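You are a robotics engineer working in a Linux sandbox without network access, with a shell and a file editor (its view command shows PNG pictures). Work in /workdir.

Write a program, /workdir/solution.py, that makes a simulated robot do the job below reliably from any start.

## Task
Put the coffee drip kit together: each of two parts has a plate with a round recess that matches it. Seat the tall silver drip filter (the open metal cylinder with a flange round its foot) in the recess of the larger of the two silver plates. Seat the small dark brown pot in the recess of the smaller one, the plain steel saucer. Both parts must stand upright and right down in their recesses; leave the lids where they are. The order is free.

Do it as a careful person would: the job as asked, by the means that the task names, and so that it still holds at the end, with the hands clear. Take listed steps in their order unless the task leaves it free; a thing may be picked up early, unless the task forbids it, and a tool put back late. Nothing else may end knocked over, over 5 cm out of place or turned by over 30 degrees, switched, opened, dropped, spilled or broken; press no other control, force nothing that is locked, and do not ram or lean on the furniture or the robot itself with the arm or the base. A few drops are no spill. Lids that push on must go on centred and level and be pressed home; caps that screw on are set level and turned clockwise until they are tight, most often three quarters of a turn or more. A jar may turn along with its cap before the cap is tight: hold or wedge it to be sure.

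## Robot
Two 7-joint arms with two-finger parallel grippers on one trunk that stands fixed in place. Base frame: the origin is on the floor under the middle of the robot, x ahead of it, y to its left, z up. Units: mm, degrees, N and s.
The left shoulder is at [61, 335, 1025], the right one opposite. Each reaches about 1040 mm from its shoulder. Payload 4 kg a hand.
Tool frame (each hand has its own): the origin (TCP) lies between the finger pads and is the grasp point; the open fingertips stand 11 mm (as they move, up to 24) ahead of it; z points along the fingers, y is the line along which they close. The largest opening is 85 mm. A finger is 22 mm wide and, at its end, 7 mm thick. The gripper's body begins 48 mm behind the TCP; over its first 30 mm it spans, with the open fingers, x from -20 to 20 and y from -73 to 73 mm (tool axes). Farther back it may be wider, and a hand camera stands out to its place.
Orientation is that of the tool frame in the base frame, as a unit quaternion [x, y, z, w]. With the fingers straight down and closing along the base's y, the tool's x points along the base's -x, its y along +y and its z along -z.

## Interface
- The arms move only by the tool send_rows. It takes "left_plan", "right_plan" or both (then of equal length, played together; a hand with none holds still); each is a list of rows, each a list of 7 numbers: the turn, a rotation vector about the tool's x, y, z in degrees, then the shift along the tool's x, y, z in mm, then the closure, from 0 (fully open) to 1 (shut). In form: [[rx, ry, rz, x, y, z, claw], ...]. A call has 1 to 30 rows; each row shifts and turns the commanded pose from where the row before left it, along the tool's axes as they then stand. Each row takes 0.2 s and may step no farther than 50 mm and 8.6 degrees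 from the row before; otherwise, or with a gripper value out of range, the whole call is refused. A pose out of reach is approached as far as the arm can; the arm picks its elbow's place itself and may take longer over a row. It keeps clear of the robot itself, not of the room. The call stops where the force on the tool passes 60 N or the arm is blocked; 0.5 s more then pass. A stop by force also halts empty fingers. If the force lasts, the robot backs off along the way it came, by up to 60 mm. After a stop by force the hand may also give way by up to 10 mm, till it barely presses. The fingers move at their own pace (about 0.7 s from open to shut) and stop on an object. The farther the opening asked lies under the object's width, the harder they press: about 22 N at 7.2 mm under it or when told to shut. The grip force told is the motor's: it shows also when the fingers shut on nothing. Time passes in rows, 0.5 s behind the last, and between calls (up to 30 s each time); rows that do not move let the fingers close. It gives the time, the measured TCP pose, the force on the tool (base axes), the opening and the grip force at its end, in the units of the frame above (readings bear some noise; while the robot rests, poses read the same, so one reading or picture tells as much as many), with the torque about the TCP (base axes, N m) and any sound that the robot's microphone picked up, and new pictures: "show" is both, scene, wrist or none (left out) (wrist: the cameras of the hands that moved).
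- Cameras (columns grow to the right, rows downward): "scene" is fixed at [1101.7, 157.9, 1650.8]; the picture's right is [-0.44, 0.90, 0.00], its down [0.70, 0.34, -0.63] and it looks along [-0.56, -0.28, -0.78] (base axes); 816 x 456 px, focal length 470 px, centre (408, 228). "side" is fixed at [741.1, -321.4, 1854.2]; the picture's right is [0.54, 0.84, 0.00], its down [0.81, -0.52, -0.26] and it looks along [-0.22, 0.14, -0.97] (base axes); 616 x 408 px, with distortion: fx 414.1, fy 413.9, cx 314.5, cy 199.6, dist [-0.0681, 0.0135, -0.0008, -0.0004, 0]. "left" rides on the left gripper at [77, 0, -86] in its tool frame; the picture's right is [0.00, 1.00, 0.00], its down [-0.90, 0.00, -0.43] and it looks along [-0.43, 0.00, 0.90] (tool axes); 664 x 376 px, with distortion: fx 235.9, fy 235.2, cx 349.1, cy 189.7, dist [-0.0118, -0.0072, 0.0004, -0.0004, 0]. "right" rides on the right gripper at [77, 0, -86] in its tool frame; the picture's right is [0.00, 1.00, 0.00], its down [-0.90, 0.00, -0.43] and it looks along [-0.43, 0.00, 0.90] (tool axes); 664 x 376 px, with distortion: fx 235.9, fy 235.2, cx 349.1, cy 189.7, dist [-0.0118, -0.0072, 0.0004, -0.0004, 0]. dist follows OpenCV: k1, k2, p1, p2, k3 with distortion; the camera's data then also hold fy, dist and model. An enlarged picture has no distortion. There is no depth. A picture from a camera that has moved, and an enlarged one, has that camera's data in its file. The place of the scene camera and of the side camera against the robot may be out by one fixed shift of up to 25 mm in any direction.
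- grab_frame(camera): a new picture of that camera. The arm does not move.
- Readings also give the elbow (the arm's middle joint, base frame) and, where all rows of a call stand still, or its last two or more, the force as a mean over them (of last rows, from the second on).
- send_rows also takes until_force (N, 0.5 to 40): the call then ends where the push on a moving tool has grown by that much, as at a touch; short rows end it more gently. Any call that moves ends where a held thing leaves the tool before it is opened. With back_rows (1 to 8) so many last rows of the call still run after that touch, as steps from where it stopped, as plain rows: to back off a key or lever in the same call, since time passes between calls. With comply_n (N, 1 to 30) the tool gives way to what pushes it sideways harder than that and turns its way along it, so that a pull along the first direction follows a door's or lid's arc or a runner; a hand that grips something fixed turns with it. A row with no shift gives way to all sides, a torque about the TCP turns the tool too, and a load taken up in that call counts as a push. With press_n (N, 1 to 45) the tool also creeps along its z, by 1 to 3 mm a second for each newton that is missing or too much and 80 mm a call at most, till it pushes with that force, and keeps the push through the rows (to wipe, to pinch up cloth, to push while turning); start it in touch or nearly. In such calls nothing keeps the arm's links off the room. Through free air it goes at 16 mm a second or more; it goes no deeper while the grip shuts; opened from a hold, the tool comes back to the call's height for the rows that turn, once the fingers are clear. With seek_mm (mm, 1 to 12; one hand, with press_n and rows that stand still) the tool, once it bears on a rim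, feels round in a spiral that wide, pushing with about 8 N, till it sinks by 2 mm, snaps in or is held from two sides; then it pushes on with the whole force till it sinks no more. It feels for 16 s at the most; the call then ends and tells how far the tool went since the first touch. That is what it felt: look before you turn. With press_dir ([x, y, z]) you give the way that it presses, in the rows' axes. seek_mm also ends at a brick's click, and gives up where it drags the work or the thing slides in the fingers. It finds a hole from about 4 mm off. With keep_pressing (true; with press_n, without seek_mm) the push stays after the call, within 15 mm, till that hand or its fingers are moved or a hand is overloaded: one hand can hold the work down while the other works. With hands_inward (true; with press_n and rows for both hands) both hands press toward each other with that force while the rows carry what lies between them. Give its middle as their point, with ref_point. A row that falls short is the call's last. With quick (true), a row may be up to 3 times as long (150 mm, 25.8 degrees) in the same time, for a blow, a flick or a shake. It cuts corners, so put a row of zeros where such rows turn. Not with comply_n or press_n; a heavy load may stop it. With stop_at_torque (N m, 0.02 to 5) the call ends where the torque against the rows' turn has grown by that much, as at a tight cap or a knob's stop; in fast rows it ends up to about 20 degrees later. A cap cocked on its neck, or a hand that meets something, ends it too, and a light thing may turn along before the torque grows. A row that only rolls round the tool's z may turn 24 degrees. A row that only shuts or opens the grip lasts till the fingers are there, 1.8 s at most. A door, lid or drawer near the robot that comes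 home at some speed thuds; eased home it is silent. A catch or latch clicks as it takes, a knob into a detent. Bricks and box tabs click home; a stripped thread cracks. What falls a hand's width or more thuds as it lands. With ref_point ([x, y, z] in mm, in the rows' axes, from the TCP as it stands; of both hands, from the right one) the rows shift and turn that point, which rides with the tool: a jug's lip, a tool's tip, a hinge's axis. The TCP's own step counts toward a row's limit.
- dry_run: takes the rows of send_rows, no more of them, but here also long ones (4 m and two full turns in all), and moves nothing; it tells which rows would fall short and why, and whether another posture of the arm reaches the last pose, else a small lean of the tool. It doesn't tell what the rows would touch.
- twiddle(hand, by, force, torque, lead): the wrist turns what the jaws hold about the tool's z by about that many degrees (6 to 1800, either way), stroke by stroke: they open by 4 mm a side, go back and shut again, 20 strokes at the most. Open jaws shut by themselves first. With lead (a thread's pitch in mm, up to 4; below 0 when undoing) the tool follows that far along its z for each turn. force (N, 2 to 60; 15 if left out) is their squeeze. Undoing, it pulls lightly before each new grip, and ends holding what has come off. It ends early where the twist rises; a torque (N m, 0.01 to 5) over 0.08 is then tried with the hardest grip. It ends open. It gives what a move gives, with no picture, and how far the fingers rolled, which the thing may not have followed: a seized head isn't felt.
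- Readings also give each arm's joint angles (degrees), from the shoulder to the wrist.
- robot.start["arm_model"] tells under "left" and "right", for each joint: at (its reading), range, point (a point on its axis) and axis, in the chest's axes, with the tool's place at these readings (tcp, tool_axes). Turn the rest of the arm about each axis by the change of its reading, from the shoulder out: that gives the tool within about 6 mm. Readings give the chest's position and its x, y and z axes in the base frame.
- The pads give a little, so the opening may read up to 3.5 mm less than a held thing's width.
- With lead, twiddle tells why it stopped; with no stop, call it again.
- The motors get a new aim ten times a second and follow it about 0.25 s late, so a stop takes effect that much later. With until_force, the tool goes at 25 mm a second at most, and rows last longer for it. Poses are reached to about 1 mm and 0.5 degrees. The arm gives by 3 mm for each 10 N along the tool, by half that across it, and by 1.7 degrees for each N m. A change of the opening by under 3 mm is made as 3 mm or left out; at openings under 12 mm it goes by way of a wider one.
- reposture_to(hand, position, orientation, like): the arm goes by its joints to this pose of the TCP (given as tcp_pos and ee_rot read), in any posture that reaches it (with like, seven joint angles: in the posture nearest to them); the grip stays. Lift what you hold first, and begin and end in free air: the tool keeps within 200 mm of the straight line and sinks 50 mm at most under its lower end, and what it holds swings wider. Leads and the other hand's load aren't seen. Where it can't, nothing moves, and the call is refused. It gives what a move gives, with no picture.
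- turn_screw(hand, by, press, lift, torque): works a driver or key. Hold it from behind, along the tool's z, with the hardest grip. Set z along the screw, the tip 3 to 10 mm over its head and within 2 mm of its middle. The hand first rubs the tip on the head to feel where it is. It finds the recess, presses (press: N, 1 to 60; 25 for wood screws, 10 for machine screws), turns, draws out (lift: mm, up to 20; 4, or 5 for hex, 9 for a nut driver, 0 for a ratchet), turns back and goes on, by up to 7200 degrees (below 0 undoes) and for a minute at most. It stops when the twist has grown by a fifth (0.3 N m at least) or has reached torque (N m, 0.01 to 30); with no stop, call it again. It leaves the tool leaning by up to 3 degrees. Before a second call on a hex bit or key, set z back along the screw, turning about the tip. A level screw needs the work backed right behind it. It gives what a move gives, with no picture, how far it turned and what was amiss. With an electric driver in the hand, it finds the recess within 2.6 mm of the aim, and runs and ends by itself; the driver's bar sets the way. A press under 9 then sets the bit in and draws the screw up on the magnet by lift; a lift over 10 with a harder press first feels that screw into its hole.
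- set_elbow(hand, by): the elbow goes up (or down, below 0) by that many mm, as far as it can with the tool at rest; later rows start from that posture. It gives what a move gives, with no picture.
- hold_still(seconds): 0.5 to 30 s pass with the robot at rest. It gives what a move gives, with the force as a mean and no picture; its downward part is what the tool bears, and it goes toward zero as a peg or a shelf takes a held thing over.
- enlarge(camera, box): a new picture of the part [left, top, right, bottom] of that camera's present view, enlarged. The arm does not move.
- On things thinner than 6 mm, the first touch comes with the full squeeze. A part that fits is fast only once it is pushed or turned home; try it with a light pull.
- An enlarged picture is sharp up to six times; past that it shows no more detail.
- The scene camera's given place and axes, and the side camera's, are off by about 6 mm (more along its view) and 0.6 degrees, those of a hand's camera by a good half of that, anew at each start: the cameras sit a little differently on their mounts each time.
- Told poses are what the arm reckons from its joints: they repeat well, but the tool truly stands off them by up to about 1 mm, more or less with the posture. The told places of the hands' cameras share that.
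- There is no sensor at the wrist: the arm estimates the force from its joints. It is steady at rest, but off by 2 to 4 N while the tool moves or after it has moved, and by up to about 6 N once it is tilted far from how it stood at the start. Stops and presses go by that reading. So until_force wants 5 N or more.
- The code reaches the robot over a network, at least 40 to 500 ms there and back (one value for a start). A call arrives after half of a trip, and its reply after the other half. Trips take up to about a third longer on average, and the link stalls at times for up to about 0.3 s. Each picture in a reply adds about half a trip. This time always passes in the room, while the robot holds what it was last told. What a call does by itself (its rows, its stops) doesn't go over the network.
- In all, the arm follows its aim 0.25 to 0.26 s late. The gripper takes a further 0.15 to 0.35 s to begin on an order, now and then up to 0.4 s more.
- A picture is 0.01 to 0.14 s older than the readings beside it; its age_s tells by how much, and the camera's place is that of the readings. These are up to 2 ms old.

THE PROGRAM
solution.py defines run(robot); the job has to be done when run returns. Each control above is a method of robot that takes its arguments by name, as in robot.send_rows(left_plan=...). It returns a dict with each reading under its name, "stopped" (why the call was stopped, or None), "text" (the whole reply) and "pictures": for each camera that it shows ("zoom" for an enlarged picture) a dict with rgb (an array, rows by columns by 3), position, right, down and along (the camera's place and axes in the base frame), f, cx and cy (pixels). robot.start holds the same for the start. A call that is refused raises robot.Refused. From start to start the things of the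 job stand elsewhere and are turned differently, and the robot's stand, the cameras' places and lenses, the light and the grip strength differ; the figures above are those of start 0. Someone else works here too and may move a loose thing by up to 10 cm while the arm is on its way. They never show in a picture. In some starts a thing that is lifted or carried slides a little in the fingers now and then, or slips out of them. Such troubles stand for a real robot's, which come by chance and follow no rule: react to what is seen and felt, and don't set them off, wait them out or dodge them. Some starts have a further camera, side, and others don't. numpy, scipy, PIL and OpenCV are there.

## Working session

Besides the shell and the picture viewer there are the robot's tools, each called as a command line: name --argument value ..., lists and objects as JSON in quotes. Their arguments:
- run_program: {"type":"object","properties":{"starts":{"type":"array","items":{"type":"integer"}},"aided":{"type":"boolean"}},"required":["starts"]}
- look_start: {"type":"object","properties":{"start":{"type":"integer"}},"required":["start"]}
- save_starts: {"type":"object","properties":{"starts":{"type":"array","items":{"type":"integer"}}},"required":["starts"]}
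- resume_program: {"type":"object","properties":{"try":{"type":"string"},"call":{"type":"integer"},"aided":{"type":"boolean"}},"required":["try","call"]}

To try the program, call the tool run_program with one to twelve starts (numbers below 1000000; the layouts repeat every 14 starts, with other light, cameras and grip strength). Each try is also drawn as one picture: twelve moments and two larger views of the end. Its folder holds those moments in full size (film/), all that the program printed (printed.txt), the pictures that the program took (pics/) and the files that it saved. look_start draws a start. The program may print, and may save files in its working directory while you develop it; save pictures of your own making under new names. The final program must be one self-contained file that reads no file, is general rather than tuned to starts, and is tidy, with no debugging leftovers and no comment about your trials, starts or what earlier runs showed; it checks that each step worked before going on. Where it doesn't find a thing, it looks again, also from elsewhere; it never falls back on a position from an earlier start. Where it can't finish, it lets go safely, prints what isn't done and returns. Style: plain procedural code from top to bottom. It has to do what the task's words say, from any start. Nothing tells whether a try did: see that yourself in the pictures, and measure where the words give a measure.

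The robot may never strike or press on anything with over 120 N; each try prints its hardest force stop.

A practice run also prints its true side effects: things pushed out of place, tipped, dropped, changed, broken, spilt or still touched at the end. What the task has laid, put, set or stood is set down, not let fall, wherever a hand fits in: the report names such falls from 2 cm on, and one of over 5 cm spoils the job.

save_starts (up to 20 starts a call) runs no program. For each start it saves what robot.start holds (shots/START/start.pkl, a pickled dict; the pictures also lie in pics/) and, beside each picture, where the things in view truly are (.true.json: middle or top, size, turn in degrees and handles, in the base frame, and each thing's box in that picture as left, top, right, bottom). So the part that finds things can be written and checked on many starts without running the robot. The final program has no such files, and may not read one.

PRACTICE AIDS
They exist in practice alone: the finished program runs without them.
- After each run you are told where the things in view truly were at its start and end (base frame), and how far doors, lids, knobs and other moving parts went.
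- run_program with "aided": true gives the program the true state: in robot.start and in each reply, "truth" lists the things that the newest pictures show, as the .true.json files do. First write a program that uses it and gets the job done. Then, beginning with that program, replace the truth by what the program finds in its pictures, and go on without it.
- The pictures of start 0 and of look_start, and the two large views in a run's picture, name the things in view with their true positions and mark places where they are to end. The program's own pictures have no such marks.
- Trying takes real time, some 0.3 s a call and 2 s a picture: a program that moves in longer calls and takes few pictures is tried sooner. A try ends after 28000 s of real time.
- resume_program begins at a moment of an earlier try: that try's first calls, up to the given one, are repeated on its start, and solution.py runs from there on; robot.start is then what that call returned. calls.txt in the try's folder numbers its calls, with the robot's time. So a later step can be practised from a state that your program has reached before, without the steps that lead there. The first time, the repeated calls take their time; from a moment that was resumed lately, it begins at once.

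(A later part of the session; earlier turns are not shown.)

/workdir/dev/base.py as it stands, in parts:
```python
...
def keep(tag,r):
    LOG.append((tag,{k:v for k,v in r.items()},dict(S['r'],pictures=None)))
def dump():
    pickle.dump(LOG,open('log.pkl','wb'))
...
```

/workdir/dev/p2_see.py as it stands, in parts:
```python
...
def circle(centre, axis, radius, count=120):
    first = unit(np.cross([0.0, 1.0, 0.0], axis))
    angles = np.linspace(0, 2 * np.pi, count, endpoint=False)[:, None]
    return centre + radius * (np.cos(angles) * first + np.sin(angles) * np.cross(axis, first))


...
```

View /workdir/runs/008_start5/film.png

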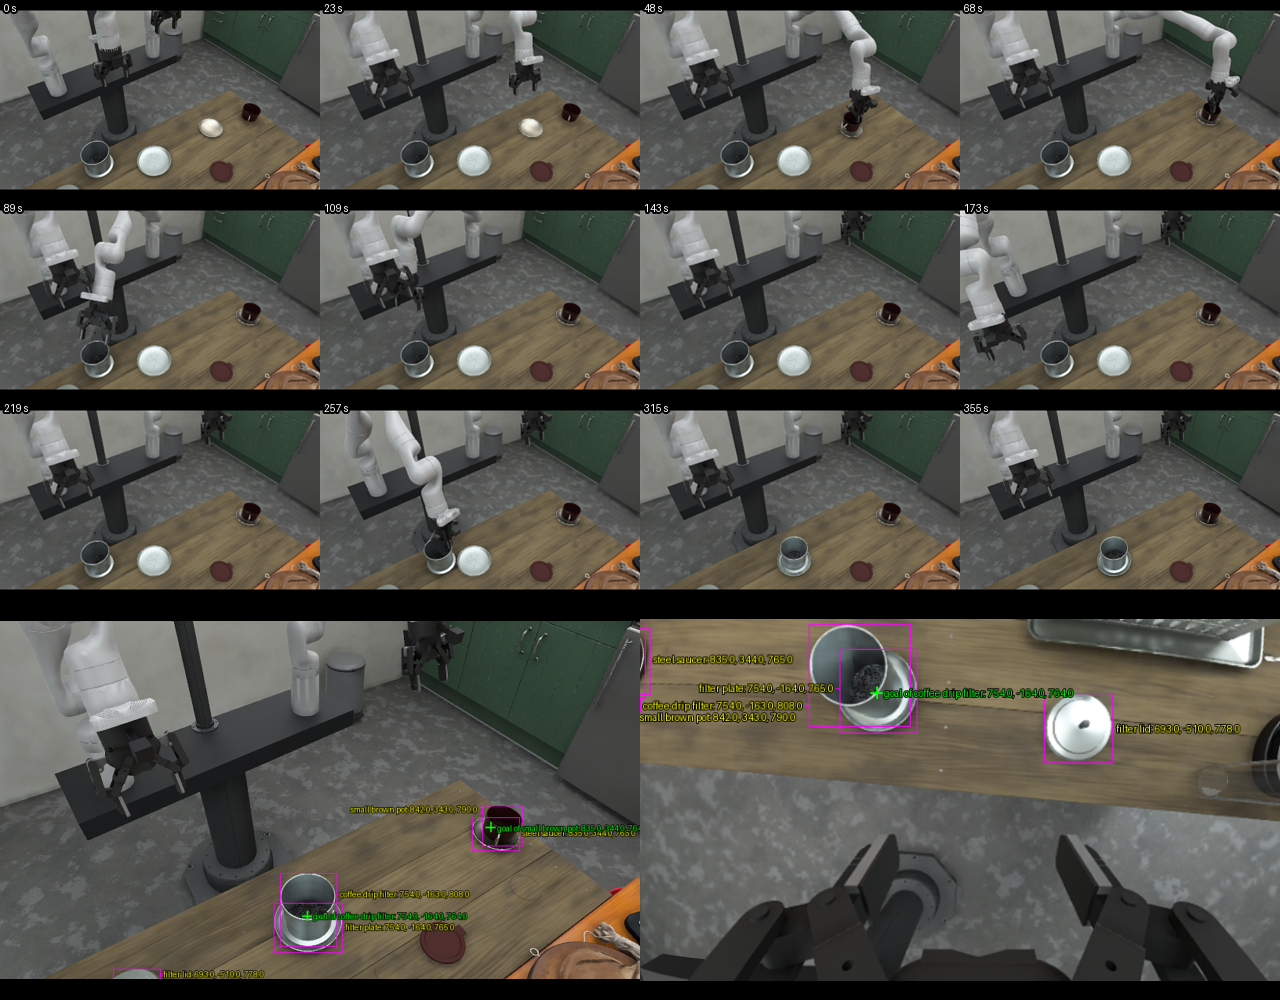

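```bash
cd /workdir; cat > dev/sh.sh <<'E'
#!/bin/sh
# condensed log: sh.sh RUN [from] [to]
sed -e 's/ true tilt None//; s/ q \[[^]]*\]//; s/stopped in row \([0-9]*\) ([a-z]* hand): the force on the tool changed.*/TOUCH row \1/; s/  */ /g; s/true tilt/tt/' runs/$1/printed.txt | cut -c1-150 | sed -n "${2:-1},${3:-1000}p"
E
chmod +x dev/sh.sh; dev/sh.sh 008_start3 1 45; echo ...; grep -n "SEATED\|PINCH\|PUT_DOWN\|LET_GO\|PICK_UP" runs/008_start{1,2,3,4,8,13}/printed.txt | cut -c1-140
```

```text
 cand pot [([824.0, 338.0], 0.64)]
 cand filter [([904.0, -182.0], 0.69), ([948.0, 18.0], 0.25)]
 cand saucer [([762.0, 154.0], 0.84), ([882.0, -12.0], 0.3)]
 cand plate [([896.0, -6.0], 0.86)]
 #1 t=9 repo left [561.0, 335.0, 1059.7] w 85.1 F [0.8, -0.9, 2.2] 
 #2 t=17 repo right [561.0, -335.3, 1060.5] w 85.1 F [0.9, 2.2, -0.4] 
 #3 t=20 send left [721.0, 337.9, 924.5] w 85.1 F [-1.0, -0.4, 1.8] 
 shift [ 1.2 1.3 -3.5] match 0.90
 cand pot [([808.0, 338.0], 0.76), ([844.0, 566.0], 0.46)]
 fit #4 pot [809.6 338.8 809.6] lean 1.5 foot [809.1 340. 758.6] seen 1.00 sup 0.94 ERR [ 0.3 0.6 -1.4] tt 0
 fit #5 pot zoom [809. 338.8 811.3] lean 0.8 foot [808.4 339. 760.3] seen 1.00 sup 0.91 ERR [-0.3 0.1 0.3] tt 0
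 handle -4 true -3.0
 #6 t=24 send left [662.5, 181.0, 921.5] w 85.1 F [-0.7, -0.7, 2.4] 
 cand saucer [([748.0, 152.0], 0.82), ([872.0, 0.0], 0.44)]
 fit #7 saucer [748.4 150.6 768.4] lean 0.0 foot seen 1.00 sup 1.00 ERR [-1.6 1.6 0.4]
 fit #8 saucer zoom [748.4 150.2 765.8] lean 0.0 foot seen 1.00 sup 1.00 ERR [-1.6 1.2 -2.2]
SEATED? pot False off 198.1 lean 0.8 dz -1.5
PINCH pot left (array([804.9, 302.4, 801.3]), 'tilt 16')
 #9 t=28 send left [805.2, 301.2, 856.7] w 35.9 F [-0.6, 0.2, 0.5] 
 fit #10 pot [806.4 335.4 803.6] lean 6.4 foot [800.9 333.9 752.9] seen 0.83 sup 0.19 ERR [47.7 2.9 -7.2] tt 0
PICK_UP pot False
 #11 t=30 send left [804.9, 301.6, 904.5] w 35.9 F [0.4, -0.7, -0.2] 
 #12 t=32 send left [706.1, 338.1, 923.5] w 85.1 F [0.2, -2.2, 1.7] 
 cand pot [([756.0, 332.0], 0.79), ([834.0, 566.0], 0.45)]
 fit #13 pot [823.1 345.1 798.9] lean 11.2 foot [813.5 347.5 748.9] seen 1.00 sup 0.16 ERR [ 62.4 14.5 -11.6] tt 0
 fit #13 pot [757.3 331.7 809.8] lean 4.1 foot [753.8 332.7 758.9] seen 1.00 sup 0.90 ERR [-0.4 0.4 -1.1] tt 0
 #14 t=34 send left [655.0, 332.2, 923.1] w 85.1 F [0.4, -1.7, 1.6] 
 cand pot [([754.0, 332.0], 0.74), ([802.0, 548.0], 0.43)]
 fit #15 pot [756.6 332. 809. ] lean 1.1 foot [757.6 332.2 758. ] seen 1.00 sup 0.97 ERR [ 1.1 0.3 -2. ] tt 0
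 fit #16 pot zoom [756.2 331.9 811.3] lean 0.8 foot [755.6 332. 760.3] seen 1.00 sup 0.92 ERR [-0.1 0.2 0.3] tt 0
 handle -2 true -3.0
 #17 t=38 send left [648.6, 178.0, 922.2] w 85.1 F [-0.1, 0.4, 0.9] 
 cand saucer [([748.0, 150.0], 0.82), ([868.0, -6.0], 0.35)]
 fit #18 saucer [748.2 150.5 768.4] lean 0.0 foot seen 1.00 sup 1.00 ERR [-1.8 1.5 0.4]
 fit #19 saucer zoom [748.6 150.1 765.6] lean 0.0 foot seen 1.00 sup 1.00 ERR [-1.4 1.1 -2.4]
SEATED? pot False off 182.0 lean 0.8 dz -1.3
PINCH pot left (array([751.7, 295.6, 801.3]), 'tilt 16')
 #20 t=42 send left [752.4, 294.2, 856.4] w 35.5 F [-0.2, -0.7, 1.6] 
 fit #21 pot [756.7 331.8 811.3] lean 0.5 foot [756.3 332. 760.3] seen 0.81 sup 0.98 ERR [0.4 0.1 0.3] tt 0
 #22 t=46 send left [751.1, 296.1, 801.3] w 35.5 F [-0.1, -1.4, 1.0] 
 #23 t=48 send left [750.8, 295.7, 801.2] w 6.1 F [0.5, -0.7, 1.5] 
 fit #24 pot [756.2 323.7 822.3] lean 6.1 foot [761.6 323.2 771.6] seen 0.47 sup 0.86 ERR [ 3.8 -9.6 10.4] tt 1
 #25 t=50 send left [752.1, 295.3, 810.0] w 6.1 F [-0.2, -1.0, -2.2] 
PICK_UP pot True
 fit #26 pot [757.2 322.6 831. ] lean 7.0 foot [763.4 322. 780.4] seen 0.45 sup 0.85 ERR [ 4.2 -9.7 11.2] tt 1
...
runs/008_start1/printed.txt:17:SEATED? pot False off 323.5 lean 0.7 dz -2.0
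runs/008_start1/printed.txt:18:PINCH pot left (array([922.3, 336. , 801.4]), 'tilt 32')
runs/008_start1/printed.txt:25:PICK_UP pot True
runs/008_start1/printed.txt:46:LET_GO
runs/008_start1/printed.txt:58:SEATED? pot True off 3.1 lean 0.2 dz 2.2
runs/008_start1/printed.txt:70:SEATED? filter False off 178.8 lean 2.5 dz -4.2
runs/008_start1/printed.txt:71:PINCH filter right (array([ 828.2, -242. ,  833. ]), 'tilt 24')
runs/008_start1/printed.txt:78:PICK_UP filter True
runs/008_start1/printed.txt:85:LET_GO
runs/008_start1/printed.txt:86:PUT_DOWN
runs/008_start1/printed.txt:96:SEATED? filter False off 184.9 lean 1.9 dz -4.1
runs/008_start1/printed.txt:97:PINCH filter right (array([ 826.9, -247.6,  833. ]), 'tilt 24')
runs/008_start1/printed.txt:104:PICK_UP filter True
runs/008_start1/printed.txt:118:LET_GO
runs/008_start1/printed.txt:128:SEATED? filter True off 2.8 lean 0.8 dz -0.1
runs/008_start1/printed.txt:141:SEATED? pot True off 3.4 lean 0.3 dz 2.6
runs/008_start1/printed.txt:153:SEATED? filter False off 4.0 lean 2.3 dz 0.2
runs/008_start1/printed.txt:154:PINCH filter right (array([819.8, -66. , 837.8]), 'tilt 26')
runs/008_start1/printed.txt:161:PICK_UP filter True
runs/008_start1/printed.txt:169:LET_GO
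runs/008_start1/printed.txt:180:SEATED? filter True off 2.1 lean 2.4 dz -0.3
runs/008_start1/printed.txt:193:SEATED? pot True off 3.1 lean 0.3 dz 2.7
runs/008_start1/printed.txt:205:SEATED? filter True off 0.4 lean 1.0 dz -0.0
runs/008_start2/printed.txt:17:SEATED? pot False off 124.3 lean 0.3 dz -1.0
runs/008_start2/printed.txt:18:PINCH pot left (array([723.1, 134.7, 801.6]), 'tilt 25')
runs/008_start2/printed.txt:25:PICK_UP pot True
runs/008_start2/printed.txt:36:LET_GO
runs/008_start2/printed.txt:48:SEATED? pot True off 0.2 lean 0.0 dz 3.0
runs/008_start2/printed.txt:60:SEATED? filter False off 198.7 lean 1.3 dz -4.0
runs/008_start2/printed.txt:61:PINCH filter right (array([ 779.7, -264.5,  832.8]), 'tilt 22')
runs/008_start2/printed.txt:68:PICK_UP filter True
runs/008_start2/printed.txt:112:LET_GO
runs/008_start2/printed.txt:113:PUT_DOWN
runs/008_start2/printed.txt:127:SEATED? filter False off 194.5 lean 2.0 dz -4.2
runs/008_start2/printed.txt:128:PINCH filter right (array([ 779.5, -260.4,  832.8]), 'tilt 22')
runs/008_start2/printed.txt:135:PICK_UP filter True
runs/008_start2/printed.txt:173:LET_GO
runs/008_start2/printed.txt:184:SEATED? filter True off 2.6 lean 2.0 dz 0.0
runs/008_start2/printed.txt:197:SEATED? pot False off 0.2 lean 0.3 dz 3.1
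runs/008_start2/printed.txt:198:PINCH pot left (array([843.3, 106.1, 805.7]), 'tilt 26')
runs/008_start2/printed.txt:205:PICK_UP pot True
runs/008_start2/printed.txt:228:LET_GO
runs/008_start2/printed.txt:239:SEATED? pot False off 0.3 lean 0.2 dz 3.4
runs/008_start2/printed.txt:240:PINCH pot left (array([820.5,  38.5, 806. ]), 'tilt 26')
runs/008_start2/printed.txt:247:PICK_UP pot True
runs/008_start2/printed.txt:255:LET_GO
runs/008_start2/printed.txt:267:SEATED? pot False off 0.7 lean 0.2 dz 3.1
runs/008_start2/printed.txt:268:PINCH pot left (array([843. , 105.3, 805.7]), 'tilt 26')
runs/008_start2/printed.txt:275:PICK_UP pot True
runs/008_start2/printed.txt:295:LET_GO
runs/008_start2/printed.txt:307:SEATED? pot False off 0.5 lean 0.1 dz 3.1
runs/008_start2/printed.txt:308:PINCH pot left (array([843.2, 105.7, 805.8]), 'tilt 26')
runs/008_start2/printed.txt:315:PICK_UP pot True
runs/008_start2/printed.txt:326:LET_GO
runs/008_start2/printed.txt:338:SEATED? pot False off 0.1 lean 0.3 dz 3.3
runs/008_start2/printed.txt:339:PINCH pot left (array([820.3,  38.5, 805.9]), 'tilt 26')
runs/008_start2/printed.txt:346:PICK_UP pot True
runs/008_start2/printed.txt:360:LET_GO
runs/008_start2/printed.txt:372:SEATED? pot False off 1.2 lean 0.1 dz 3.2
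runs/008_start2/printed.txt:373:PINCH pot left (array([843.2, 104.8, 805.9]), 'tilt 26')
runs/008_start2/printed.txt:380:PICK_UP pot True
runs/008_start2/printed.txt:388:LET_GO
runs/008_start2/printed.txt:399:SEATED? pot True off 0.6 lean 0.1 dz 3.0
runs/008_start2/printed.txt:411:SEATED? filter True off 2.7 lean 1.8 dz -0.2
runs/008_start2/printed.txt:424:SEATED? pot True off 0.2 lean 0.0 dz 2.9
runs/008_start2/printed.txt:436:SEATED? filter True off 2.7 lean 1.8 dz -0.3
runs/008_start3/printed.txt:17:SEATED? pot False off 198.1 lean 0.8 dz -1.5
runs/008_start3/printed.txt:18:PINCH pot left (array([804.9, 302.4, 801.3]), 'tilt 16')
runs/008_start3/printed.txt:21:PICK_UP pot False
runs/008_start3/printed.txt:36:SEATED? pot False off 182.0 lean 0.8 dz -1.3
runs/008_start3/printed.txt:37:PINCH pot left (array([751.7, 295.6, 801.3]), 'tilt 16')
runs/008_start3/printed.txt:44:PICK_UP pot True
runs/008_start3/printed.txt:79:LET_GO
runs/008_start3/printed.txt:80:PUT_DOWN
runs/008_start3/printed.txt:92:SEATED? pot True off 0.4 lean 0.7 dz 1.2
runs/008_start3/printed.txt:104:SEATED? filter False off 178.1 lean 3.3 dz -4.0
runs/008_start3/printed.txt:105:PINCH filter right (array([ 877.6, -146.6,  834.8]), 'tilt 38')
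runs/008_start3/printed.txt:112:PICK_UP filter True
runs/008_start3/printed.txt:126:LET_GO
runs/008_start3/printed.txt:137:SEATED? filter True off 1.7 lean 0.9 dz 0.3
runs/008_start3/printed.txt:150:SEATED? pot True off 0.4 lean 1.1 dz 1.6
runs/008_start3/printed.txt:160:SEATED? filter False off 3.1 lean 1.6 dz 0.5
runs/008_start3/printed.txt:161:PINCH filter left (array([897.5,  32.4, 840.1]), 'tilt 37')
runs/008_start3/printed.txt:168:PICK_UP filter True
runs/008_start3/printed.txt:205:LET_GO
runs/008_start3/printed.txt:206:PUT_DOWN
runs/008_start3/printed.txt:216:SEATED? filter True off 1.1 lean 0.6 dz 0.6
runs/008_start3/printed.txt:227:SEATED? pot True off 0.7 lean 1.4 dz 1.7
runs/008_start3/printed.txt:237:SEATED? filter True off 2.1 lean 1.5 dz 0.1
runs/008_start4/printed.txt:17:SEATED? pot False off 361.1 lean 0.6 dz -1.7
runs/008_start4/printed.txt:18:PINCH pot left (array([770.9, 332.3, 804. ]), 'tilt 16')
runs/008_start4/printed.txt:25:PICK_UP pot True
runs/008_start4/printed.txt:43:LET_GO
runs/008_start4/printed.txt:55:SEATED? pot True off 0.8 lean 2.1 dz 2.9
runs/008_start4/printed.txt:67:SEATED? filter False off 306.9 lean 1.9 dz -4.5
runs/008_start4/printed.txt:68:PINCH filter right (array([ 664.7, -264.4,  835.3]), 'tilt 30')
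runs/008_start4/printed.txt:75:PICK_UP filter True
runs/008_start4/printed.txt:90:LET_GO
runs/008_start4/printed.txt:101:SEATED? filter True off 1.3 lean 1.2 dz -0.6
runs/008_start4/printed.txt:112:SEATED? pot True off 2.4 lean 0.5 dz -0.0
runs/008_start4/printed.txt:122:SEATED? filter True off 1.8 lean 1.3 dz -0.7
runs/008_start8/printed.txt:17:SEATED? pot False off 166.5 lean 0.9 dz -2.8
runs/008_start8/printed.txt:18:PINCH pot left (array([729.8, 362.6, 801.4]), 'tilt 16')
runs/008_start8/printed.txt:25:PICK_UP pot True
runs/008_start8/printed.txt:39:LET_GO
runs/008_start8/printed.txt:51:SEATED? pot True off 1.6 lean 1.2 dz 1.5
runs/008_start8/printed.txt:63:SEATED? filter False off 186.5 lean 1.3 dz -3.3
runs/008_start8/printed.txt:64:PINCH filter right (array([ 741.6, -169.9,  834.4]), 'tilt 27')
runs/008_start8/printed.txt:71:PICK_UP filter True
runs/008_start8/printed.txt:80:LET_GO
runs/008_start8/printed.txt:81:PUT_DOWN
runs/008_start8/printed.txt:90:SEATED? filter False off 135.4 lean 2.0 dz -4.4
runs/008_start8/printed.txt:91:PINCH filter right (array([ 761.8, -124.6,  833.2]), 'tilt 27')
runs/008_start8/printed.txt:98:PICK_UP filter True
runs/008_start8/printed.txt:109:LET_GO
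runs/008_start8/printed.txt:119:SEATED? filter True off 2.6 lean 2.3 dz -0.2
runs/008_start8/printed.txt:132:SEATED? pot True off 2.1 lean 1.4 dz 1.7
runs/008_start8/printed.txt:142:SEATED? filter True off 2.2 lean 1.6 dz -0.0
runs/008_start13/printed.txt:17:SEATED? pot False off 148.5 lean 0.2 dz -1.5
runs/008_start13/printed.txt:18:PINCH pot left (array([859.6, 249.8, 801. ]), 'tilt 26')
runs/008_start13/printed.txt:21:PICK_UP pot False
runs/008_start13/printed.txt:36:SEATED? pot False off 117.2 lean 0.7 dz -1.2
runs/008_start13/printed.txt:37:PINCH pot left (array([810. , 277. , 801.3]), 'tilt 26')
runs/008_start13/printed.txt:44:PICK_UP pot True
runs/008_start13/printed.txt:57:LET_GO
runs/008_start13/printed.txt:69:SEATED? pot True off 0.9 lean 0.2 dz 1.4
runs/008_start13/printed.txt:81:SEATED? filter False off 171.2 lean 1.5 dz -4.2
runs/008_start13/printed.txt:82:PINCH filter right (array([ 758. , -245.3,  831.5]), 'tilt 21')
runs/008_start13/printed.txt:89:PICK_UP filter True
runs/008_start13/printed.txt:108:LET_GO
runs/008_start13/printed.txt:119:SEATED? filter True off 1.7 lean 1.7 dz -2.0
runs/008_start13/printed.txt:132:SEATED? pot True off 0.6 lean 0.2 dz 1.4
runs/008_start13/printed.txt:144:SEATED? filter True off 1.2 lean 1.4 dz -2.0
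```

```bash
cd /workdir; dev/sh.sh 008_start3 45 80; echo; echo START1; dev/sh.sh 008_start1 71 86; echo START8;  dev/sh.sh 008_start8 64 81
```

```text
 fit #26 pot [757.2 322.6 831. ] lean 7.0 foot [763.4 322. 780.4] seen 0.45 sup 0.85 ERR [ 4.2 -9.7 11.2] tt 1
 fit #26 saucer fixz [748.9 148.6 765.6] lean 0.0 foot seen 0.88 sup 0.76 ERR [-1.1 -0.4 -2.4]
 cand saucer [([750.0, 150.0], 0.83)]
 fit #26 saucer [749.4 149.5 767.1] lean 0.0 foot seen 0.87 sup 1.00 ERR [-0.6 0.5 -0.9]
 #27 t=54 send left [747.0, 222.1, 808.3] w 6.1 F [0.5, -0.4, 0.0] 
 fit #28 pot [757.3 249. 829.1] lean 0.7 foot [757.1 248.4 778.1] seen 0.45 sup 0.83 ERR [ 4.1 -9.6 11.1] tt 6
 fit #28 saucer fixz [749.4 149.6 767.1] lean 0.0 foot seen 0.88 sup 1.00 ERR [-0.6 0.6 -0.9]
 #29 t=57 send left [735.5, 125.3, 808.6] w 6.1 F [-0.8, -0.6, -0.1] 
 fit #30 pot [749.3 159.3 821.1] lean 5.8 foot [744.7 161.7 770.4] seen 0.48 sup 0.95 ERR [ 0.6 -0.2 2.3] tt 6
 fit #30 saucer fixz [749.4 149.5 767.1] lean 0.0 foot seen 0.48 sup 0.00 ERR [ 0.4 74.5 -0.9]
 cand saucer [([748.0, 76.0], 0.85)]
 fit #30 saucer [748.6 75.3 767.1] lean 0.0 foot seen 0.76 sup 1.00 ERR [-0.4 0.3 -0.9]
 #31 t=59 send left [731.7, 126.8, 818.7] w 6.1 F [-0.3, -2.3, 1.0] 
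 #32 t=61 send left [732.2, 42.9, 817.6] w 6.1 F [-0.2, 0.7, 0.3] 
 fit #33 pot [748.1 74.1 831.4] lean 1.6 foot [747.9 72.7 780.5] seen 0.47 sup 0.98 ERR [ 0.1 -2.7 3.5] tt 0
 fit #33 saucer fixz [748.5 75. 767.1] lean 0.0 foot seen 0.38 sup 0.91 ERR [-0.5 -0. -0.9]
 #34 t=65 send left [733.3, 43.4, 804.7] w 6.1 F [0.6, -0.4, 2.8] TOUCH row 8
 fit #35 pot [749.5 75.8 817.6] lean 0.6 foot [749.4 76.4 766.6] seen 0.48 sup 0.95 ERR [ 0.6 -1. 1.6] tt 2
 fit #35 saucer fixz [748.6 75.2 767.1] lean 0.0 foot seen 0.38 sup 0.93 ERR [-0.4 0.2 -0.9]
 #36 t=67 send left [731.9, 43.1, 817.5] w 6.1 F [0.6, -0.7, -1.4] 
 fit #37 pot [748. 75.8 829.5] lean 0.6 foot [747.6 76.1 778.5] seen 0.48 sup 1.00 ERR [-0.1 -0.2 1.5] tt 1
 fit #37 saucer fixz [748.4 75.3 767.1] lean 0.0 foot seen 0.38 sup 0.93 ERR [-0.6 0.3 -0.9]
 #38 t=70 send left [732.8, 41.9, 805.0] w 6.1 F [-0.6, -1.3, 2.3] TOUCH row 7
 fit #39 pot [748.7 74.4 817.8] lean 0.8 foot [749. 73.7 766.8] seen 0.48 sup 0.97 ERR [-0. -1.1 1.8] tt 1
 fit #39 saucer fixz [748.5 75.2 767.1] lean 0.0 foot seen 0.34 sup 0.93 ERR [-0.5 0.2 -0.9]
 #40 t=72 send left [732.5, 43.5, 817.0] w 6.1 F [1.0, -1.3, 1.2] 
 fit #41 pot [747.9 74.6 831.7] lean 0.5 foot [748.1 74.2 780.7] seen 0.47 sup 0.98 ERR [ 0.1 -2.7 3.7] tt 2
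 fit #41 saucer fixz [748.4 75.3 767.1] lean 0.0 foot seen 0.39 sup 0.91 ERR [-0.6 0.3 -0.9]
 #42 t=75 send left [732.6, 43.7, 806.5] w 5.5 F [0.1, 0.1, 1.8] TOUCH row 7
 fit #43 pot [748.5 80.3 815.1] lean 2.6 foot [750.7 80.9 764.1] seen 0.49 sup 0.98 ERR [ 0.5 4. -3.9] tt 5
 fit #43 saucer fixz [749.2 75.7 767.1] lean 0.0 foot seen 0.40 sup 0.92 ERR [-0.8 0.7 -0.9]
 #44 t=77 send left [732.6, 43.4, 806.4] w 5.5 F [0.3, -0.7, 2.3] TOUCH row 4
 #45 t=79 send left [732.6, 43.4, 806.5] w 35.9 F [0.7, -0.8, 1.9] 
 #46 t=81 send left [732.3, 43.7, 904.4] w 35.9 F [0.8, -1.4, -0.5] 
LET_GO
PUT_DOWN

START1
PINCH filter right (array([ 828.2, -242. , 833. ]), 'tilt 24')
 #44 t=66 send right [827.8, -240.9, 886.6] w 35.6 F [-0.7, 0.0, -1.7] 
 fit #45 filter [ 837.4 -287.7 847.8] lean 1.0 foot [ 838.1 -288.9 760.8] seen 0.75 sup 0.92 ERR [ 0.7 -0.3 0.8] tt 0
 #46 t=69 send right [827.4, -241.4, 831.9] w 35.6 F [-0.2, -0.7, 0.6] 
 #47 t=71 send right [827.4, -241.5, 832.1] w 6.9 F [-0.7, -1.0, 0.1] 
 fit #48 filter [ 832.1 -282.2 853.5] lean 4.7 foot [ 838.6 -279.4 766.8] seen 0.51 sup 0.89 ERR [0.3 6.2 6.6] tt 0
 #49 t=72 send right [829.0, -241.7, 845.5] w 6.9 F [-1.3, -1.3, -3.3] 
PICK_UP filter True
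 fit #50 filter [ 830.7 -275.7 874.3] lean 9.4 foot [ 843.7 -269.8 788.5] seen 0.47 sup 0.86 ERR [ 1.1 14.2 13.9] tt 1
 fit #50 plate fixz [ 837.5 -109.6 768.5] lean 0.0 foot seen 1.00 sup 0.93 ERR [ 0.5 -0.6 0.5]
 #51 t=74 send right [832.0, -247.1, 836.8] w 6.4 F [-0.7, 1.4, 1.4] 
 #52 t=75 send right [832.6, -246.9, 835.9] w 6.4 F [0.1, 0.3, 0.0] TOUCH row 4
 #53 t=77 send right [831.4, -247.2, 836.2] w 36.1 F [0.4, 0.2, -1.0] 
 #54 t=78 send right [832.4, -248.0, 904.5] w 36.1 F [-0.2, -1.1, -0.6] 
LET_GO
PUT_DOWN
START8
PINCH filter right (array([ 741.6, -169.9, 834.4]), 'tilt 27')
 #39 t=50 send right [741.6, -170.0, 888.5] w 36.0 F [-1.4, -0.5, 0.0] 
 fit #40 filter [ 755.5 -215.8 848.2] lean 0.4 foot [ 755. -216.2 761.2] seen 0.74 sup 0.92 ERR [-0.7 -1. 1.2] tt 0
 #41 t=53 send right [742.1, -169.3, 834.6] w 36.0 F [-1.0, -0.5, 0.4] 
 #42 t=55 send right [742.0, -169.3, 834.5] w 6.8 F [-0.8, -1.1, 0.2] 
 fit #43 filter [ 754.3 -214.7 848. ] lean 0.4 foot [ 754.9 -214.7 761. ] seen 0.53 sup 0.92 ERR [-0.4 -0.7 1. ] tt 0
 #44 t=56 send right [741.4, -170.4, 852.4] w 6.8 F [-1.0, -0.7, -0.4] 
PICK_UP filter True
 fit #45 filter [ 751.5 -212.9 869. ] lean 3.1 foot [ 755.8 -211. 782.1] seen 0.53 sup 0.92 ERR [-0.3 3. 4.1] tt 0
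 fit #45 plate fixz [837. -46.6 768.2] lean 0.0 foot seen 1.00 sup 1.00 ERR [-1. -1.6 0.2]
 #46 t=57 send right [765.3, -122.9, 849.1] w 6.8 F [-0.5, -0.1, -0.8] 
 fit #47 filter [ 774.7 -157.9 873.5] lean 4.8 foot [ 781. -154.4 786.8] seen 0.49 sup 0.86 ERR [-1.2 10.8 11.6] tt 3
 fit #47 plate fixz [836.8 -45.6 768.2] lean 0.0 foot seen 0.91 sup 1.00 ERR [-1.2 -0.6 0.2]
 #48 t=60 send right [766.1, -122.3, 836.4] w 6.8 F [-2.0, -1.9, 1.6] TOUCH row 9
 #49 t=62 send right [765.5, -122.9, 836.1] w 36.0 F [-1.6, -1.5, 0.2] 
 #50 t=63 send right [765.6, -123.3, 905.2] w 36.0 F [-0.3, -1.3, 0.0] 
LET_GO
PUT_DOWN
```

```bash
cd /workdir; echo START2; dev/sh.sh 008_start2 61 113
```

```text
START2
PINCH filter right (array([ 779.7, -264.5, 832.8]), 'tilt 22')
 #37 t=65 send right [780.6, -264.1, 888.7] w 36.1 F [1.3, -1.1, 0.1] 
 fit #38 filter [ 788.1 -310.9 848.9] lean 0.3 foot [ 788.1 -310.4 761.9] seen 0.75 sup 0.92 ERR [0.1 0.4 1.9] tt 0
 #39 t=69 send right [779.7, -264.9, 831.8] w 36.1 F [1.6, -0.9, 0.1] 
 #40 t=71 send right [779.8, -264.9, 832.3] w 6.4 F [1.7, -1.0, 0.4] 
 fit #41 filter [ 784.3 -307.6 853.1] lean 3.1 foot [ 787.9 -304.6 766.3] seen 0.51 sup 0.92 ERR [0.1 4.9 6.2] tt 0
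 #42 t=73 send right [779.5, -264.6, 845.3] w 6.4 F [0.5, -2.8, -3.5] 
PICK_UP filter True
 fit #43 filter [ 783.7 -307.9 865.4] lean 2.7 foot [ 786.6 -305. 778.5] seen 0.51 sup 0.85 ERR [0.1 4.5 5.4] tt 0
 fit #43 plate fixz [ 830.4 -115.7 768.5] lean 0.0 foot seen 1.00 sup 0.60 ERR [-0.6 0.3 0.5]
 cand plate [([830.0, -114.0], 0.82), ([756.0, -448.0], 0.39)]
 fit #43 plate [ 830. -116.4 770.1] lean 0.0 foot seen 1.00 sup 1.00 ERR [-1. -0.4 2.1]
 #44 t=76 send right [791.9, -203.8, 843.8] w 6.4 F [-0.6, -2.4, -1.1] 
 fit #45 filter [ 800.2 -245.4 864.9] lean 0.7 foot [ 800.2 -246.5 777.9] seen 0.51 sup 0.95 ERR [0.2 4. 4.9] tt 3
 fit #45 plate fixz [ 830.2 -115.9 770.1] lean 0.0 foot seen 1.00 sup 1.00 ERR [-0.8 0.1 2.1]
 #46 t=79 send right [814.8, -75.4, 846.2] w 6.4 F [1.4, -2.5, -1.9] 
 fit #47 filter [ 830.9 -117.3 865.8] lean 0.9 foot [ 829.8 -118.2 778.8] seen 0.52 sup 0.87 ERR [-0.6 2.2 3.8] tt 2
 fit #47 plate fixz [ 830.4 -115.3 770.1] lean 0.0 foot seen 0.32 sup 1.00 ERR [-0.6 0.7 2.1]
 #48 t=82 send right [814.7, -74.3, 836.7] w 6.4 F [0.7, -1.4, 1.5] TOUCH row 6
 fit #49 filter [ 829.8 -115.5 856.1] lean 0.8 foot [ 831. -116. 769.1] seen 0.52 sup 0.90 ERR [-0.6 2.3 4.1] tt 1
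 fit #49 plate fixz [ 830.1 -115.4 770.1] lean 0.0 foot seen 0.30 sup 1.00 ERR [-0.9 0.6 2.1]
 #50 t=84 send right [813.3, -76.1, 846.8] w 6.4 F [0.7, -0.3, -0.3] 
 fit #51 filter [ 828.9 -117. 866.4] lean 0.4 foot [ 829. -116.5 779.4] seen 0.52 sup 0.90 ERR [-0. 3.2 4.4] tt 2
 fit #51 plate fixz [ 830.3 -115.4 770.1] lean 0.0 foot seen 0.32 sup 1.00 ERR [-0.7 0.6 2.1]
 #52 t=87 send right [815.1, -75.2, 837.2] w 6.4 F [0.0, -2.1, 0.6] TOUCH row 7
 fit #53 filter [ 830.6 -116.4 856.4] lean 0.3 foot [ 831. -116.5 769.4] seen 0.52 sup 0.92 ERR [-0.2 2.5 3.4] tt 2
 fit #53 plate fixz [ 830.3 -115.5 770.1] lean 0.0 foot seen 0.31 sup 1.00 ERR [-0.7 0.5 2.1]
 #54 t=88 send right [813.4, -75.0, 846.9] w 6.4 F [1.1, -1.8, -1.6] 
 fit #55 filter [ 829.2 -116.3 865.7] lean 0.4 foot [ 828.6 -116.5 778.7] seen 0.52 sup 0.90 ERR [-0.1 2.6 3.7] tt 2
 fit #55 plate fixz [ 830.3 -115.6 770.1] lean 0.0 foot seen 0.31 sup 1.00 ERR [-0.7 0.4 2.1]
 #56 t=91 send right [815.4, -75.2, 837.0] w 6.4 F [1.3, -0.3, 0.4] TOUCH row 6
 fit #57 filter [ 831. -116.7 856. ] lean 0.2 foot [ 831.2 -116.9 769. ] seen 0.52 sup 0.90 ERR [0.1 2.2 3. ] tt 2
 fit #57 plate fixz [ 830.3 -115.4 770.1] lean 0.0 foot seen 0.31 sup 1.00 ERR [-0.7 0.6 2.1]
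 #58 t=93 send right [813.3, -75.1, 846.5] w 6.4 F [1.3, -1.0, -2.0] 
 fit #59 filter [ 829.5 -115.7 865.7] lean 0.2 foot [ 829.3 -115.5 778.7] seen 0.52 sup 0.94 ERR [-0.6 2.4 3.7] tt 2
 fit #59 plate fixz [ 830.3 -115.4 770.1] lean 0.0 foot seen 0.31 sup 1.00 ERR [-0.7 0.6 2.1]
 #60 t=96 send right [814.5, -75.3, 836.8] w 6.4 F [0.5, -0.5, 2.5] 
 fit #61 filter [ 829.7 -116.4 856.3] lean 0.7 foot [ 830.7 -116. 769.3] seen 0.52 sup 0.92 ERR [-0.8 2.8 4.3] tt 1
 fit #61 plate fixz [ 830.2 -115.5 770.1] lean 0.0 foot seen 0.31 sup 1.00 ERR [-0.8 0.5 2.1]
 #62 t=98 send right [814.3, -75.4, 842.8] w 6.4 F [0.9, -0.5, -1.7] 
 fit #63 filter [ 829.6 -116.6 861.7] lean 0.5 foot [ 828.9 -116.7 774.7] seen 0.52 sup 0.92 ERR [-0.8 3.3 3.7] tt 2
 fit #63 plate fixz [ 830.3 -115.3 770.1] lean 0.0 foot seen 0.33 sup 1.00 ERR [-0.7 0.7 2.1]
 #64 t=100 send right [814.6, -75.5, 837.2] w 6.4 F [1.1, -1.6, 1.3] TOUCH row 5
 fit #65 filter [ 829.9 -116.4 856.8] lean 0.4 foot [ 830.4 -116.7 769.8] seen 0.52 sup 0.94 ERR [0.2 2.5 3.8] tt 2
 fit #65 plate fixz [ 830.4 -115.5 770.1] lean 0.0 foot seen 0.32 sup 1.00 ERR [-0.6 0.5 2.1]
 #66 t=102 send right [814.4, -75.9, 846.4] w 5.9 F [1.3, -1.8, -3.6] 
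 #67 t=104 send right [815.2, -75.8, 855.6] w 5.9 F [-0.5, -2.6, -2.0] 
 #68 t=107 send right [782.6, -261.3, 855.2] w 5.9 F [1.3, -1.1, -1.3] 
 #69 t=110 send right [781.9, -261.3, 832.3] w 5.9 F [0.6, -2.4, -2.4] TOUCH row 13
 #70 t=114 send right [781.3, -261.6, 832.3] w 36.1 F [1.0, -2.0, -1.8] 
 #71 t=115 send right [780.7, -261.6, 904.5] w 36.1 F [0.4, -2.8, -0.5] 
LET_GO
PUT_DOWN
```

```bash
cd /workdir; ls -la runs/008_*/log.pkl; cat > dev/lg.py <<'E'
import pickle,sys,glob,math,numpy as np,cv2
def load(parts=('p1_head','p2_see')):
    g={}
    exec(''.join(open('/workdir/dev/%s.py'%p).read() for p in parts),g); return g
def log(run): return pickle.load(open('/workdir/runs/%s/log.pkl'%run,'rb'))
NM={'pot':'small brown pot','filter':'coffee drip filter','saucer':'tin saucer','plate':'phin plate'}
def truth(e,kind=None):
    kind=kind or e['kind']
    for t in e['truth'] or []:
        if t['name']==NM[kind]:
            c=np.array(t.get('centre',t.get('top')),float)
            if kind=='pot':
                a=math.radians(t['yaw']); c+=15*np.array([math.cos(a),math.sin(a),0])
            return c,t
    return None,None
def draw(S,e,things,k=2,gamma=0.6):
    v=e['view']; im=(255*(v['rgb']/255.)**gamma).astype(np.uint8)[...,::-1]
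    im=cv2.resize(im,None,fx=k,fy=k,interpolation=cv2.INTER_CUBIC).copy()
    for pts,col in things:
        px=S['project'](v,pts); vis=S['visible'](v,pts,e['blockers'])
        for p,s in zip(px,vis):
            cv2.circle(im,tuple(int(round(x)) for x in (p+.5)*k-.5),1,col if s else (0,0,255),-1)
    return im
E
cat > /tmp/v.py <<'E'
import sys; sys.path.insert(0,'/workdir/dev')
from lg import *
S=load(); ims=[]
for run,n,kind in (('008_start3',26,'pot'),('008_start1',50,'filter'),('008_start2',47,'filter'),('008_start5',19,'pot')):
    e=[e for e in log(run) if e['n']==n and e['kind']==kind][0]; r=e['result']
    ims.append(draw(S,e,[(S['circle'](r['centre'],r['axis'],S['SHAPES'][kind]['radius']),(0,255,0))],k=1.5))
cv2.imwrite('/tmp/a.png',np.vstack([np.hstack(ims[:2]),np.hstack(ims[2:])]))
E
python3 /tmp/v.py
```

```text
-rw-r--r-- 1 agent agent 45861589 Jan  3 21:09 runs/008_start1/log.pkl
-rw-r--r-- 1 agent agent 31571864 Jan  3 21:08 runs/008_start13/log.pkl
-rw-r--r-- 1 agent agent 96235173 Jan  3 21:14 runs/008_start2/log.pkl
-rw-r--r-- 1 agent agent 53388065 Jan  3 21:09 runs/008_start3/log.pkl
-rw-r--r-- 1 agent agent 27816728 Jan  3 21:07 runs/008_start4/log.pkl
-rw-r--r-- 1 agent agent 47352739 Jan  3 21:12 runs/008_start5/log.pkl
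-rw-r--r-- 1 agent agent 32325004 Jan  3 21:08 runs/008_start8/log.pkl
```

View /tmp/a.png

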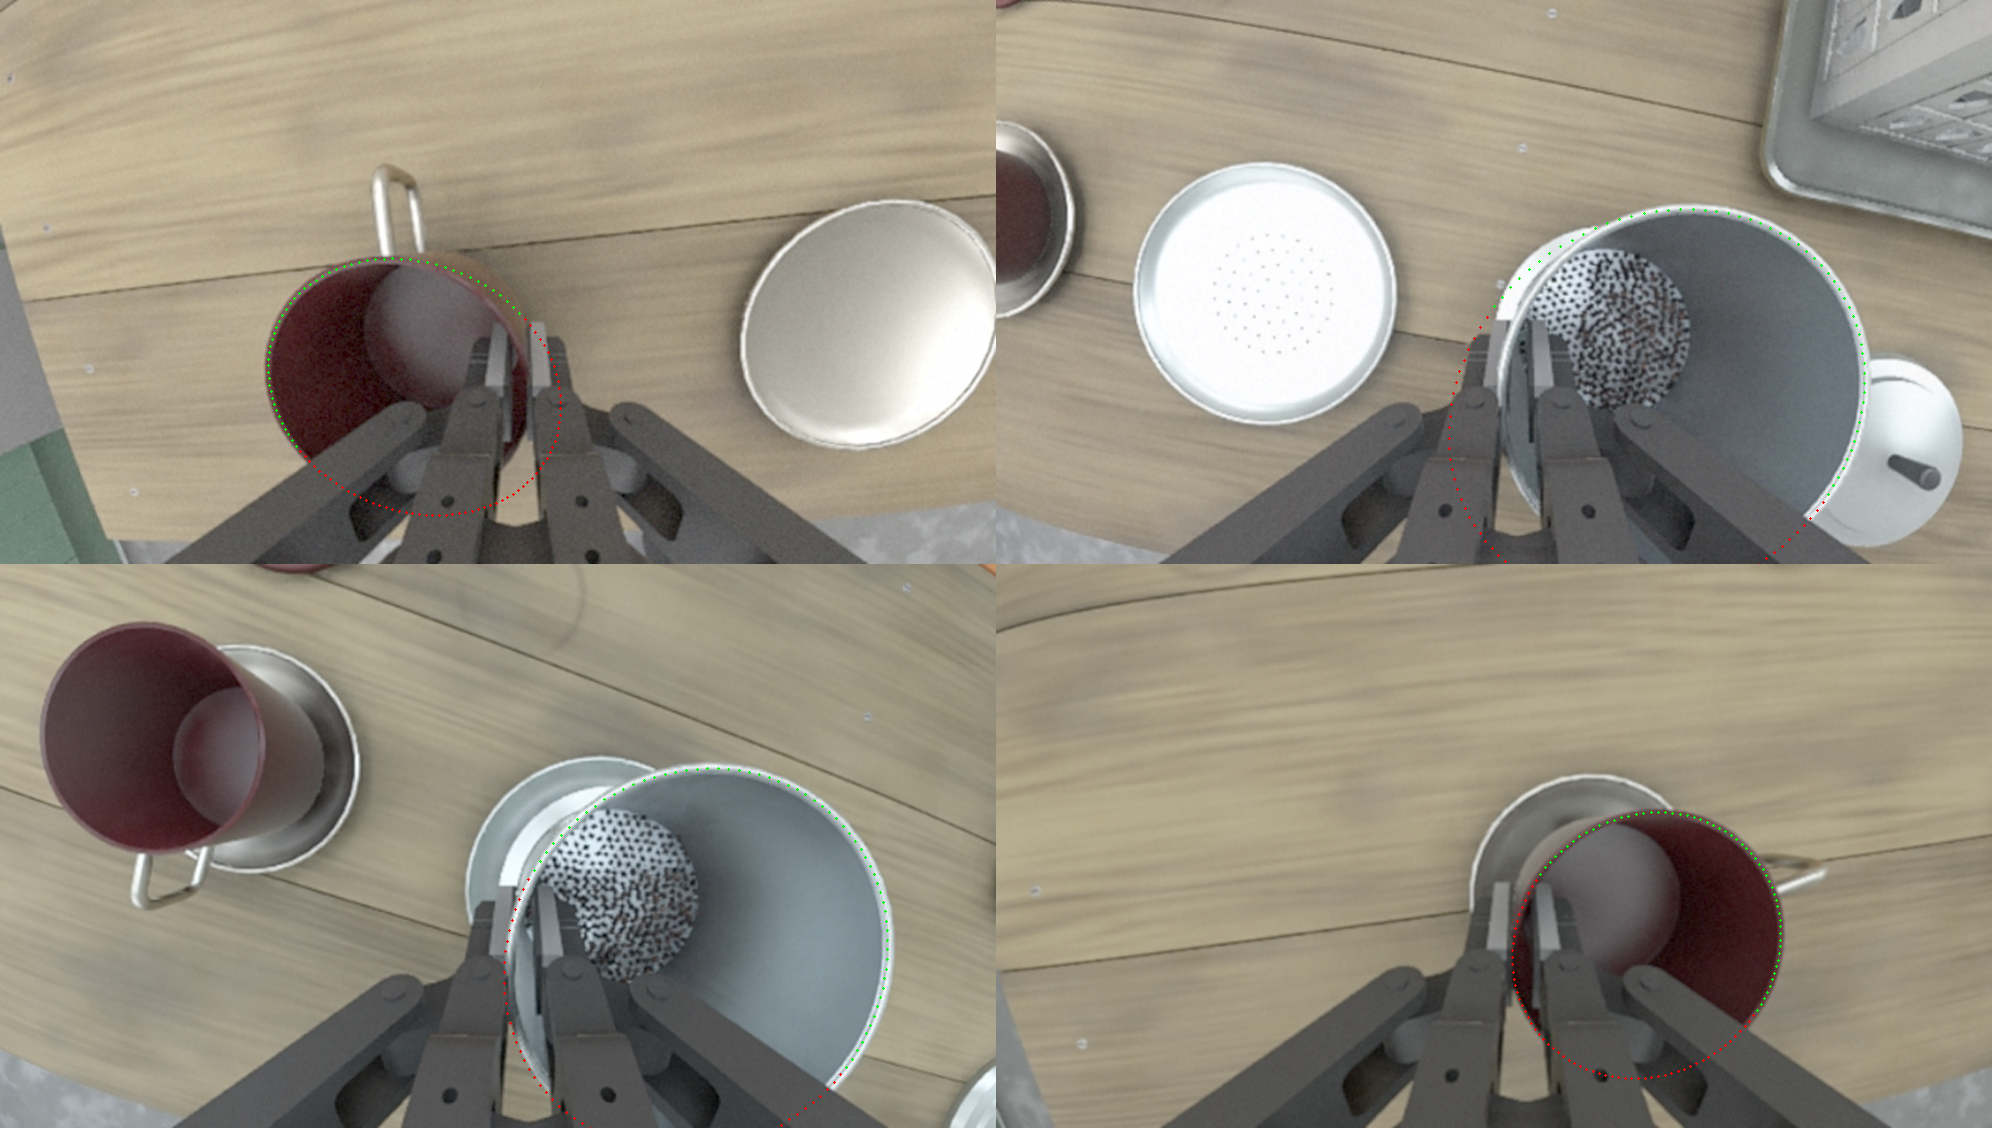

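```bash
cd /workdir; cat > dev/pack.py <<'E'
# keep a compact copy of the logged fits (one picture per call)
import sys,os; sys.path.insert(0,'/workdir/dev')
from lg import *
os.makedirs('/workdir/data',exist_ok=True)
for f in sorted(glob.glob('/workdir/runs/*/log.pkl')):
    run=f.split('/')[-2]; out='/workdir/data/%s.pkl'%run
    if os.path.exists(out) or run<'007': continue
    L=log(run); keep=[]; seen=set(); cnt={}
    for e in L:
        c,t=truth(e)
        if c is None: continue
        r=e['result']
        if np.linalg.norm((r['centre']-c)[:2])>25: continue
        key=(e['n'],e['kind'])
        if key in seen: continue
        cat=(e['kind'],'dist' in e['view'],round(e['view']['opening']/30))
        cnt[cat]=cnt.get(cat,0)+1
        if cnt[cat]>(6 if cat[2]==0 else 3): continue
        seen.add(key); keep.append(e)
    pickle.dump(keep,open(out,'wb')); print(run,len(keep),os.path.getsize(out)>>20)
E
python3 dev/pack.py
cat > /tmp/s.py <<'E'
import sys; sys.path.insert(0,'/workdir/dev')
from lg import *
S=load(); np.set_printoptions(precision=1,suppress=True,linewidth=160)
for f in sorted(glob.glob('/workdir/data/*.pkl')):
    for kind in ('pot','filter'):
        out=[]
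        for e in pickle.load(open(f,'rb')):
            v=e['view']
            if e['kind']!=kind or v['opening']>15: continue
            r=e['result']; c,t=truth(e); H=S['SHAPES'][kind]['height']; R=S['SHAPES'][kind]['radius']
            err=r['centre']-(H/2-.5)*r['axis']-c
            p,A=v['tool']; ct=(r['centre']-p)@A; at=r['axis']@A; s=np.sign(ct[1])
            if abs(err[2])<2.2: out.append((abs(ct[1])-R*math.sqrt(1-at[1]**2),math.degrees(at[1]*s),v['opening'],ct[0],ct[2],s))
        if out: print(f[-14:],kind,len(out),np.mean(out,0),np.std(out,0))
E
python3 /tmp/s.py
```

```text
007_start0 44 25
008_start1 52 30
008_start13 44 25
008_start2 53 31
008_start3 51 30
008_start4 46 26
008_start5 43 24
008_start8 47 27
007_start0.pkl pot 4 [-0.8  3.5  6.5  4.5 -4.7 -1. ] [0.8 0.7 0.  0.4 1.5 0. ]
007_start0.pkl filter 5 [ -2.4   2.5   6.1   6.5 -13.8   1. ] [0.6 0.3 0.  0.3 0.7 0. ]
008_start1.pkl pot 5 [-3.4  4.3  8.7  5.2 -4.4 -1. ] [0.7 0.5 0.  0.2 1.1 0. ]
008_start1.pkl filter 4 [ -3.9   1.9   6.4   6.3 -10.2   1. ] [0.4 0.4 0.  0.3 0.4 0. ]
08_start13.pkl pot 4 [-3.2  3.4  7.3  6.  -4.9  1. ] [0.5 0.6 0.2 0.3 0.6 0. ]
08_start13.pkl filter 4 [ -4.6   2.4   6.1   5.6 -13.    1. ] [0.9 0.7 0.  0.1 1.5 0. ]
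008_start2.pkl pot 6 [-3.4  3.1  7.4  6.3 -5.2  1. ] [0.4 0.2 0.1 0.3 1.2 0. ]
008_start3.pkl pot 1 [-2.7  4.2  6.1  4.3 -9.1 -1. ] [0. 0. 0. 0. 0. 0.]
008_start3.pkl filter 5 [-5.   2.   8.4  5.9 -6.7  1. ] [0.5 0.4 1.  0.4 1.3 0. ]
008_start4.pkl pot 3 [-1.6  3.   6.1  5.4 -4.7 -1. ] [0.9 0.5 0.  0.9 2.3 0. ]
008_start4.pkl filter 3 [-3.7  2.   7.5  6.  -7.5  1. ] [0.2 0.1 0.  0.1 0.2 0. ]
008_start5.pkl pot 6 [-2.7  4.4  6.8  3.9 -6.4  1. ] [0.3 0.4 0.  0.2 0.4 0. ]
008_start5.pkl filter 5 [ -3.3   1.4   5.5   4.  -13.6   1. ] [0.2 0.4 0.2 0.6 0.4 0. ]
008_start8.pkl pot 5 [-3.2  3.4  6.5  4.5 -7.3 -1. ] [0.7 0.6 0.  0.7 1.1 0. ]
008_start8.pkl filter 4 [-3.5  1.2  7.   6.3 -9.9  1. ] [0.2 0.5 0.1 0.2 0.2 0. ]
```

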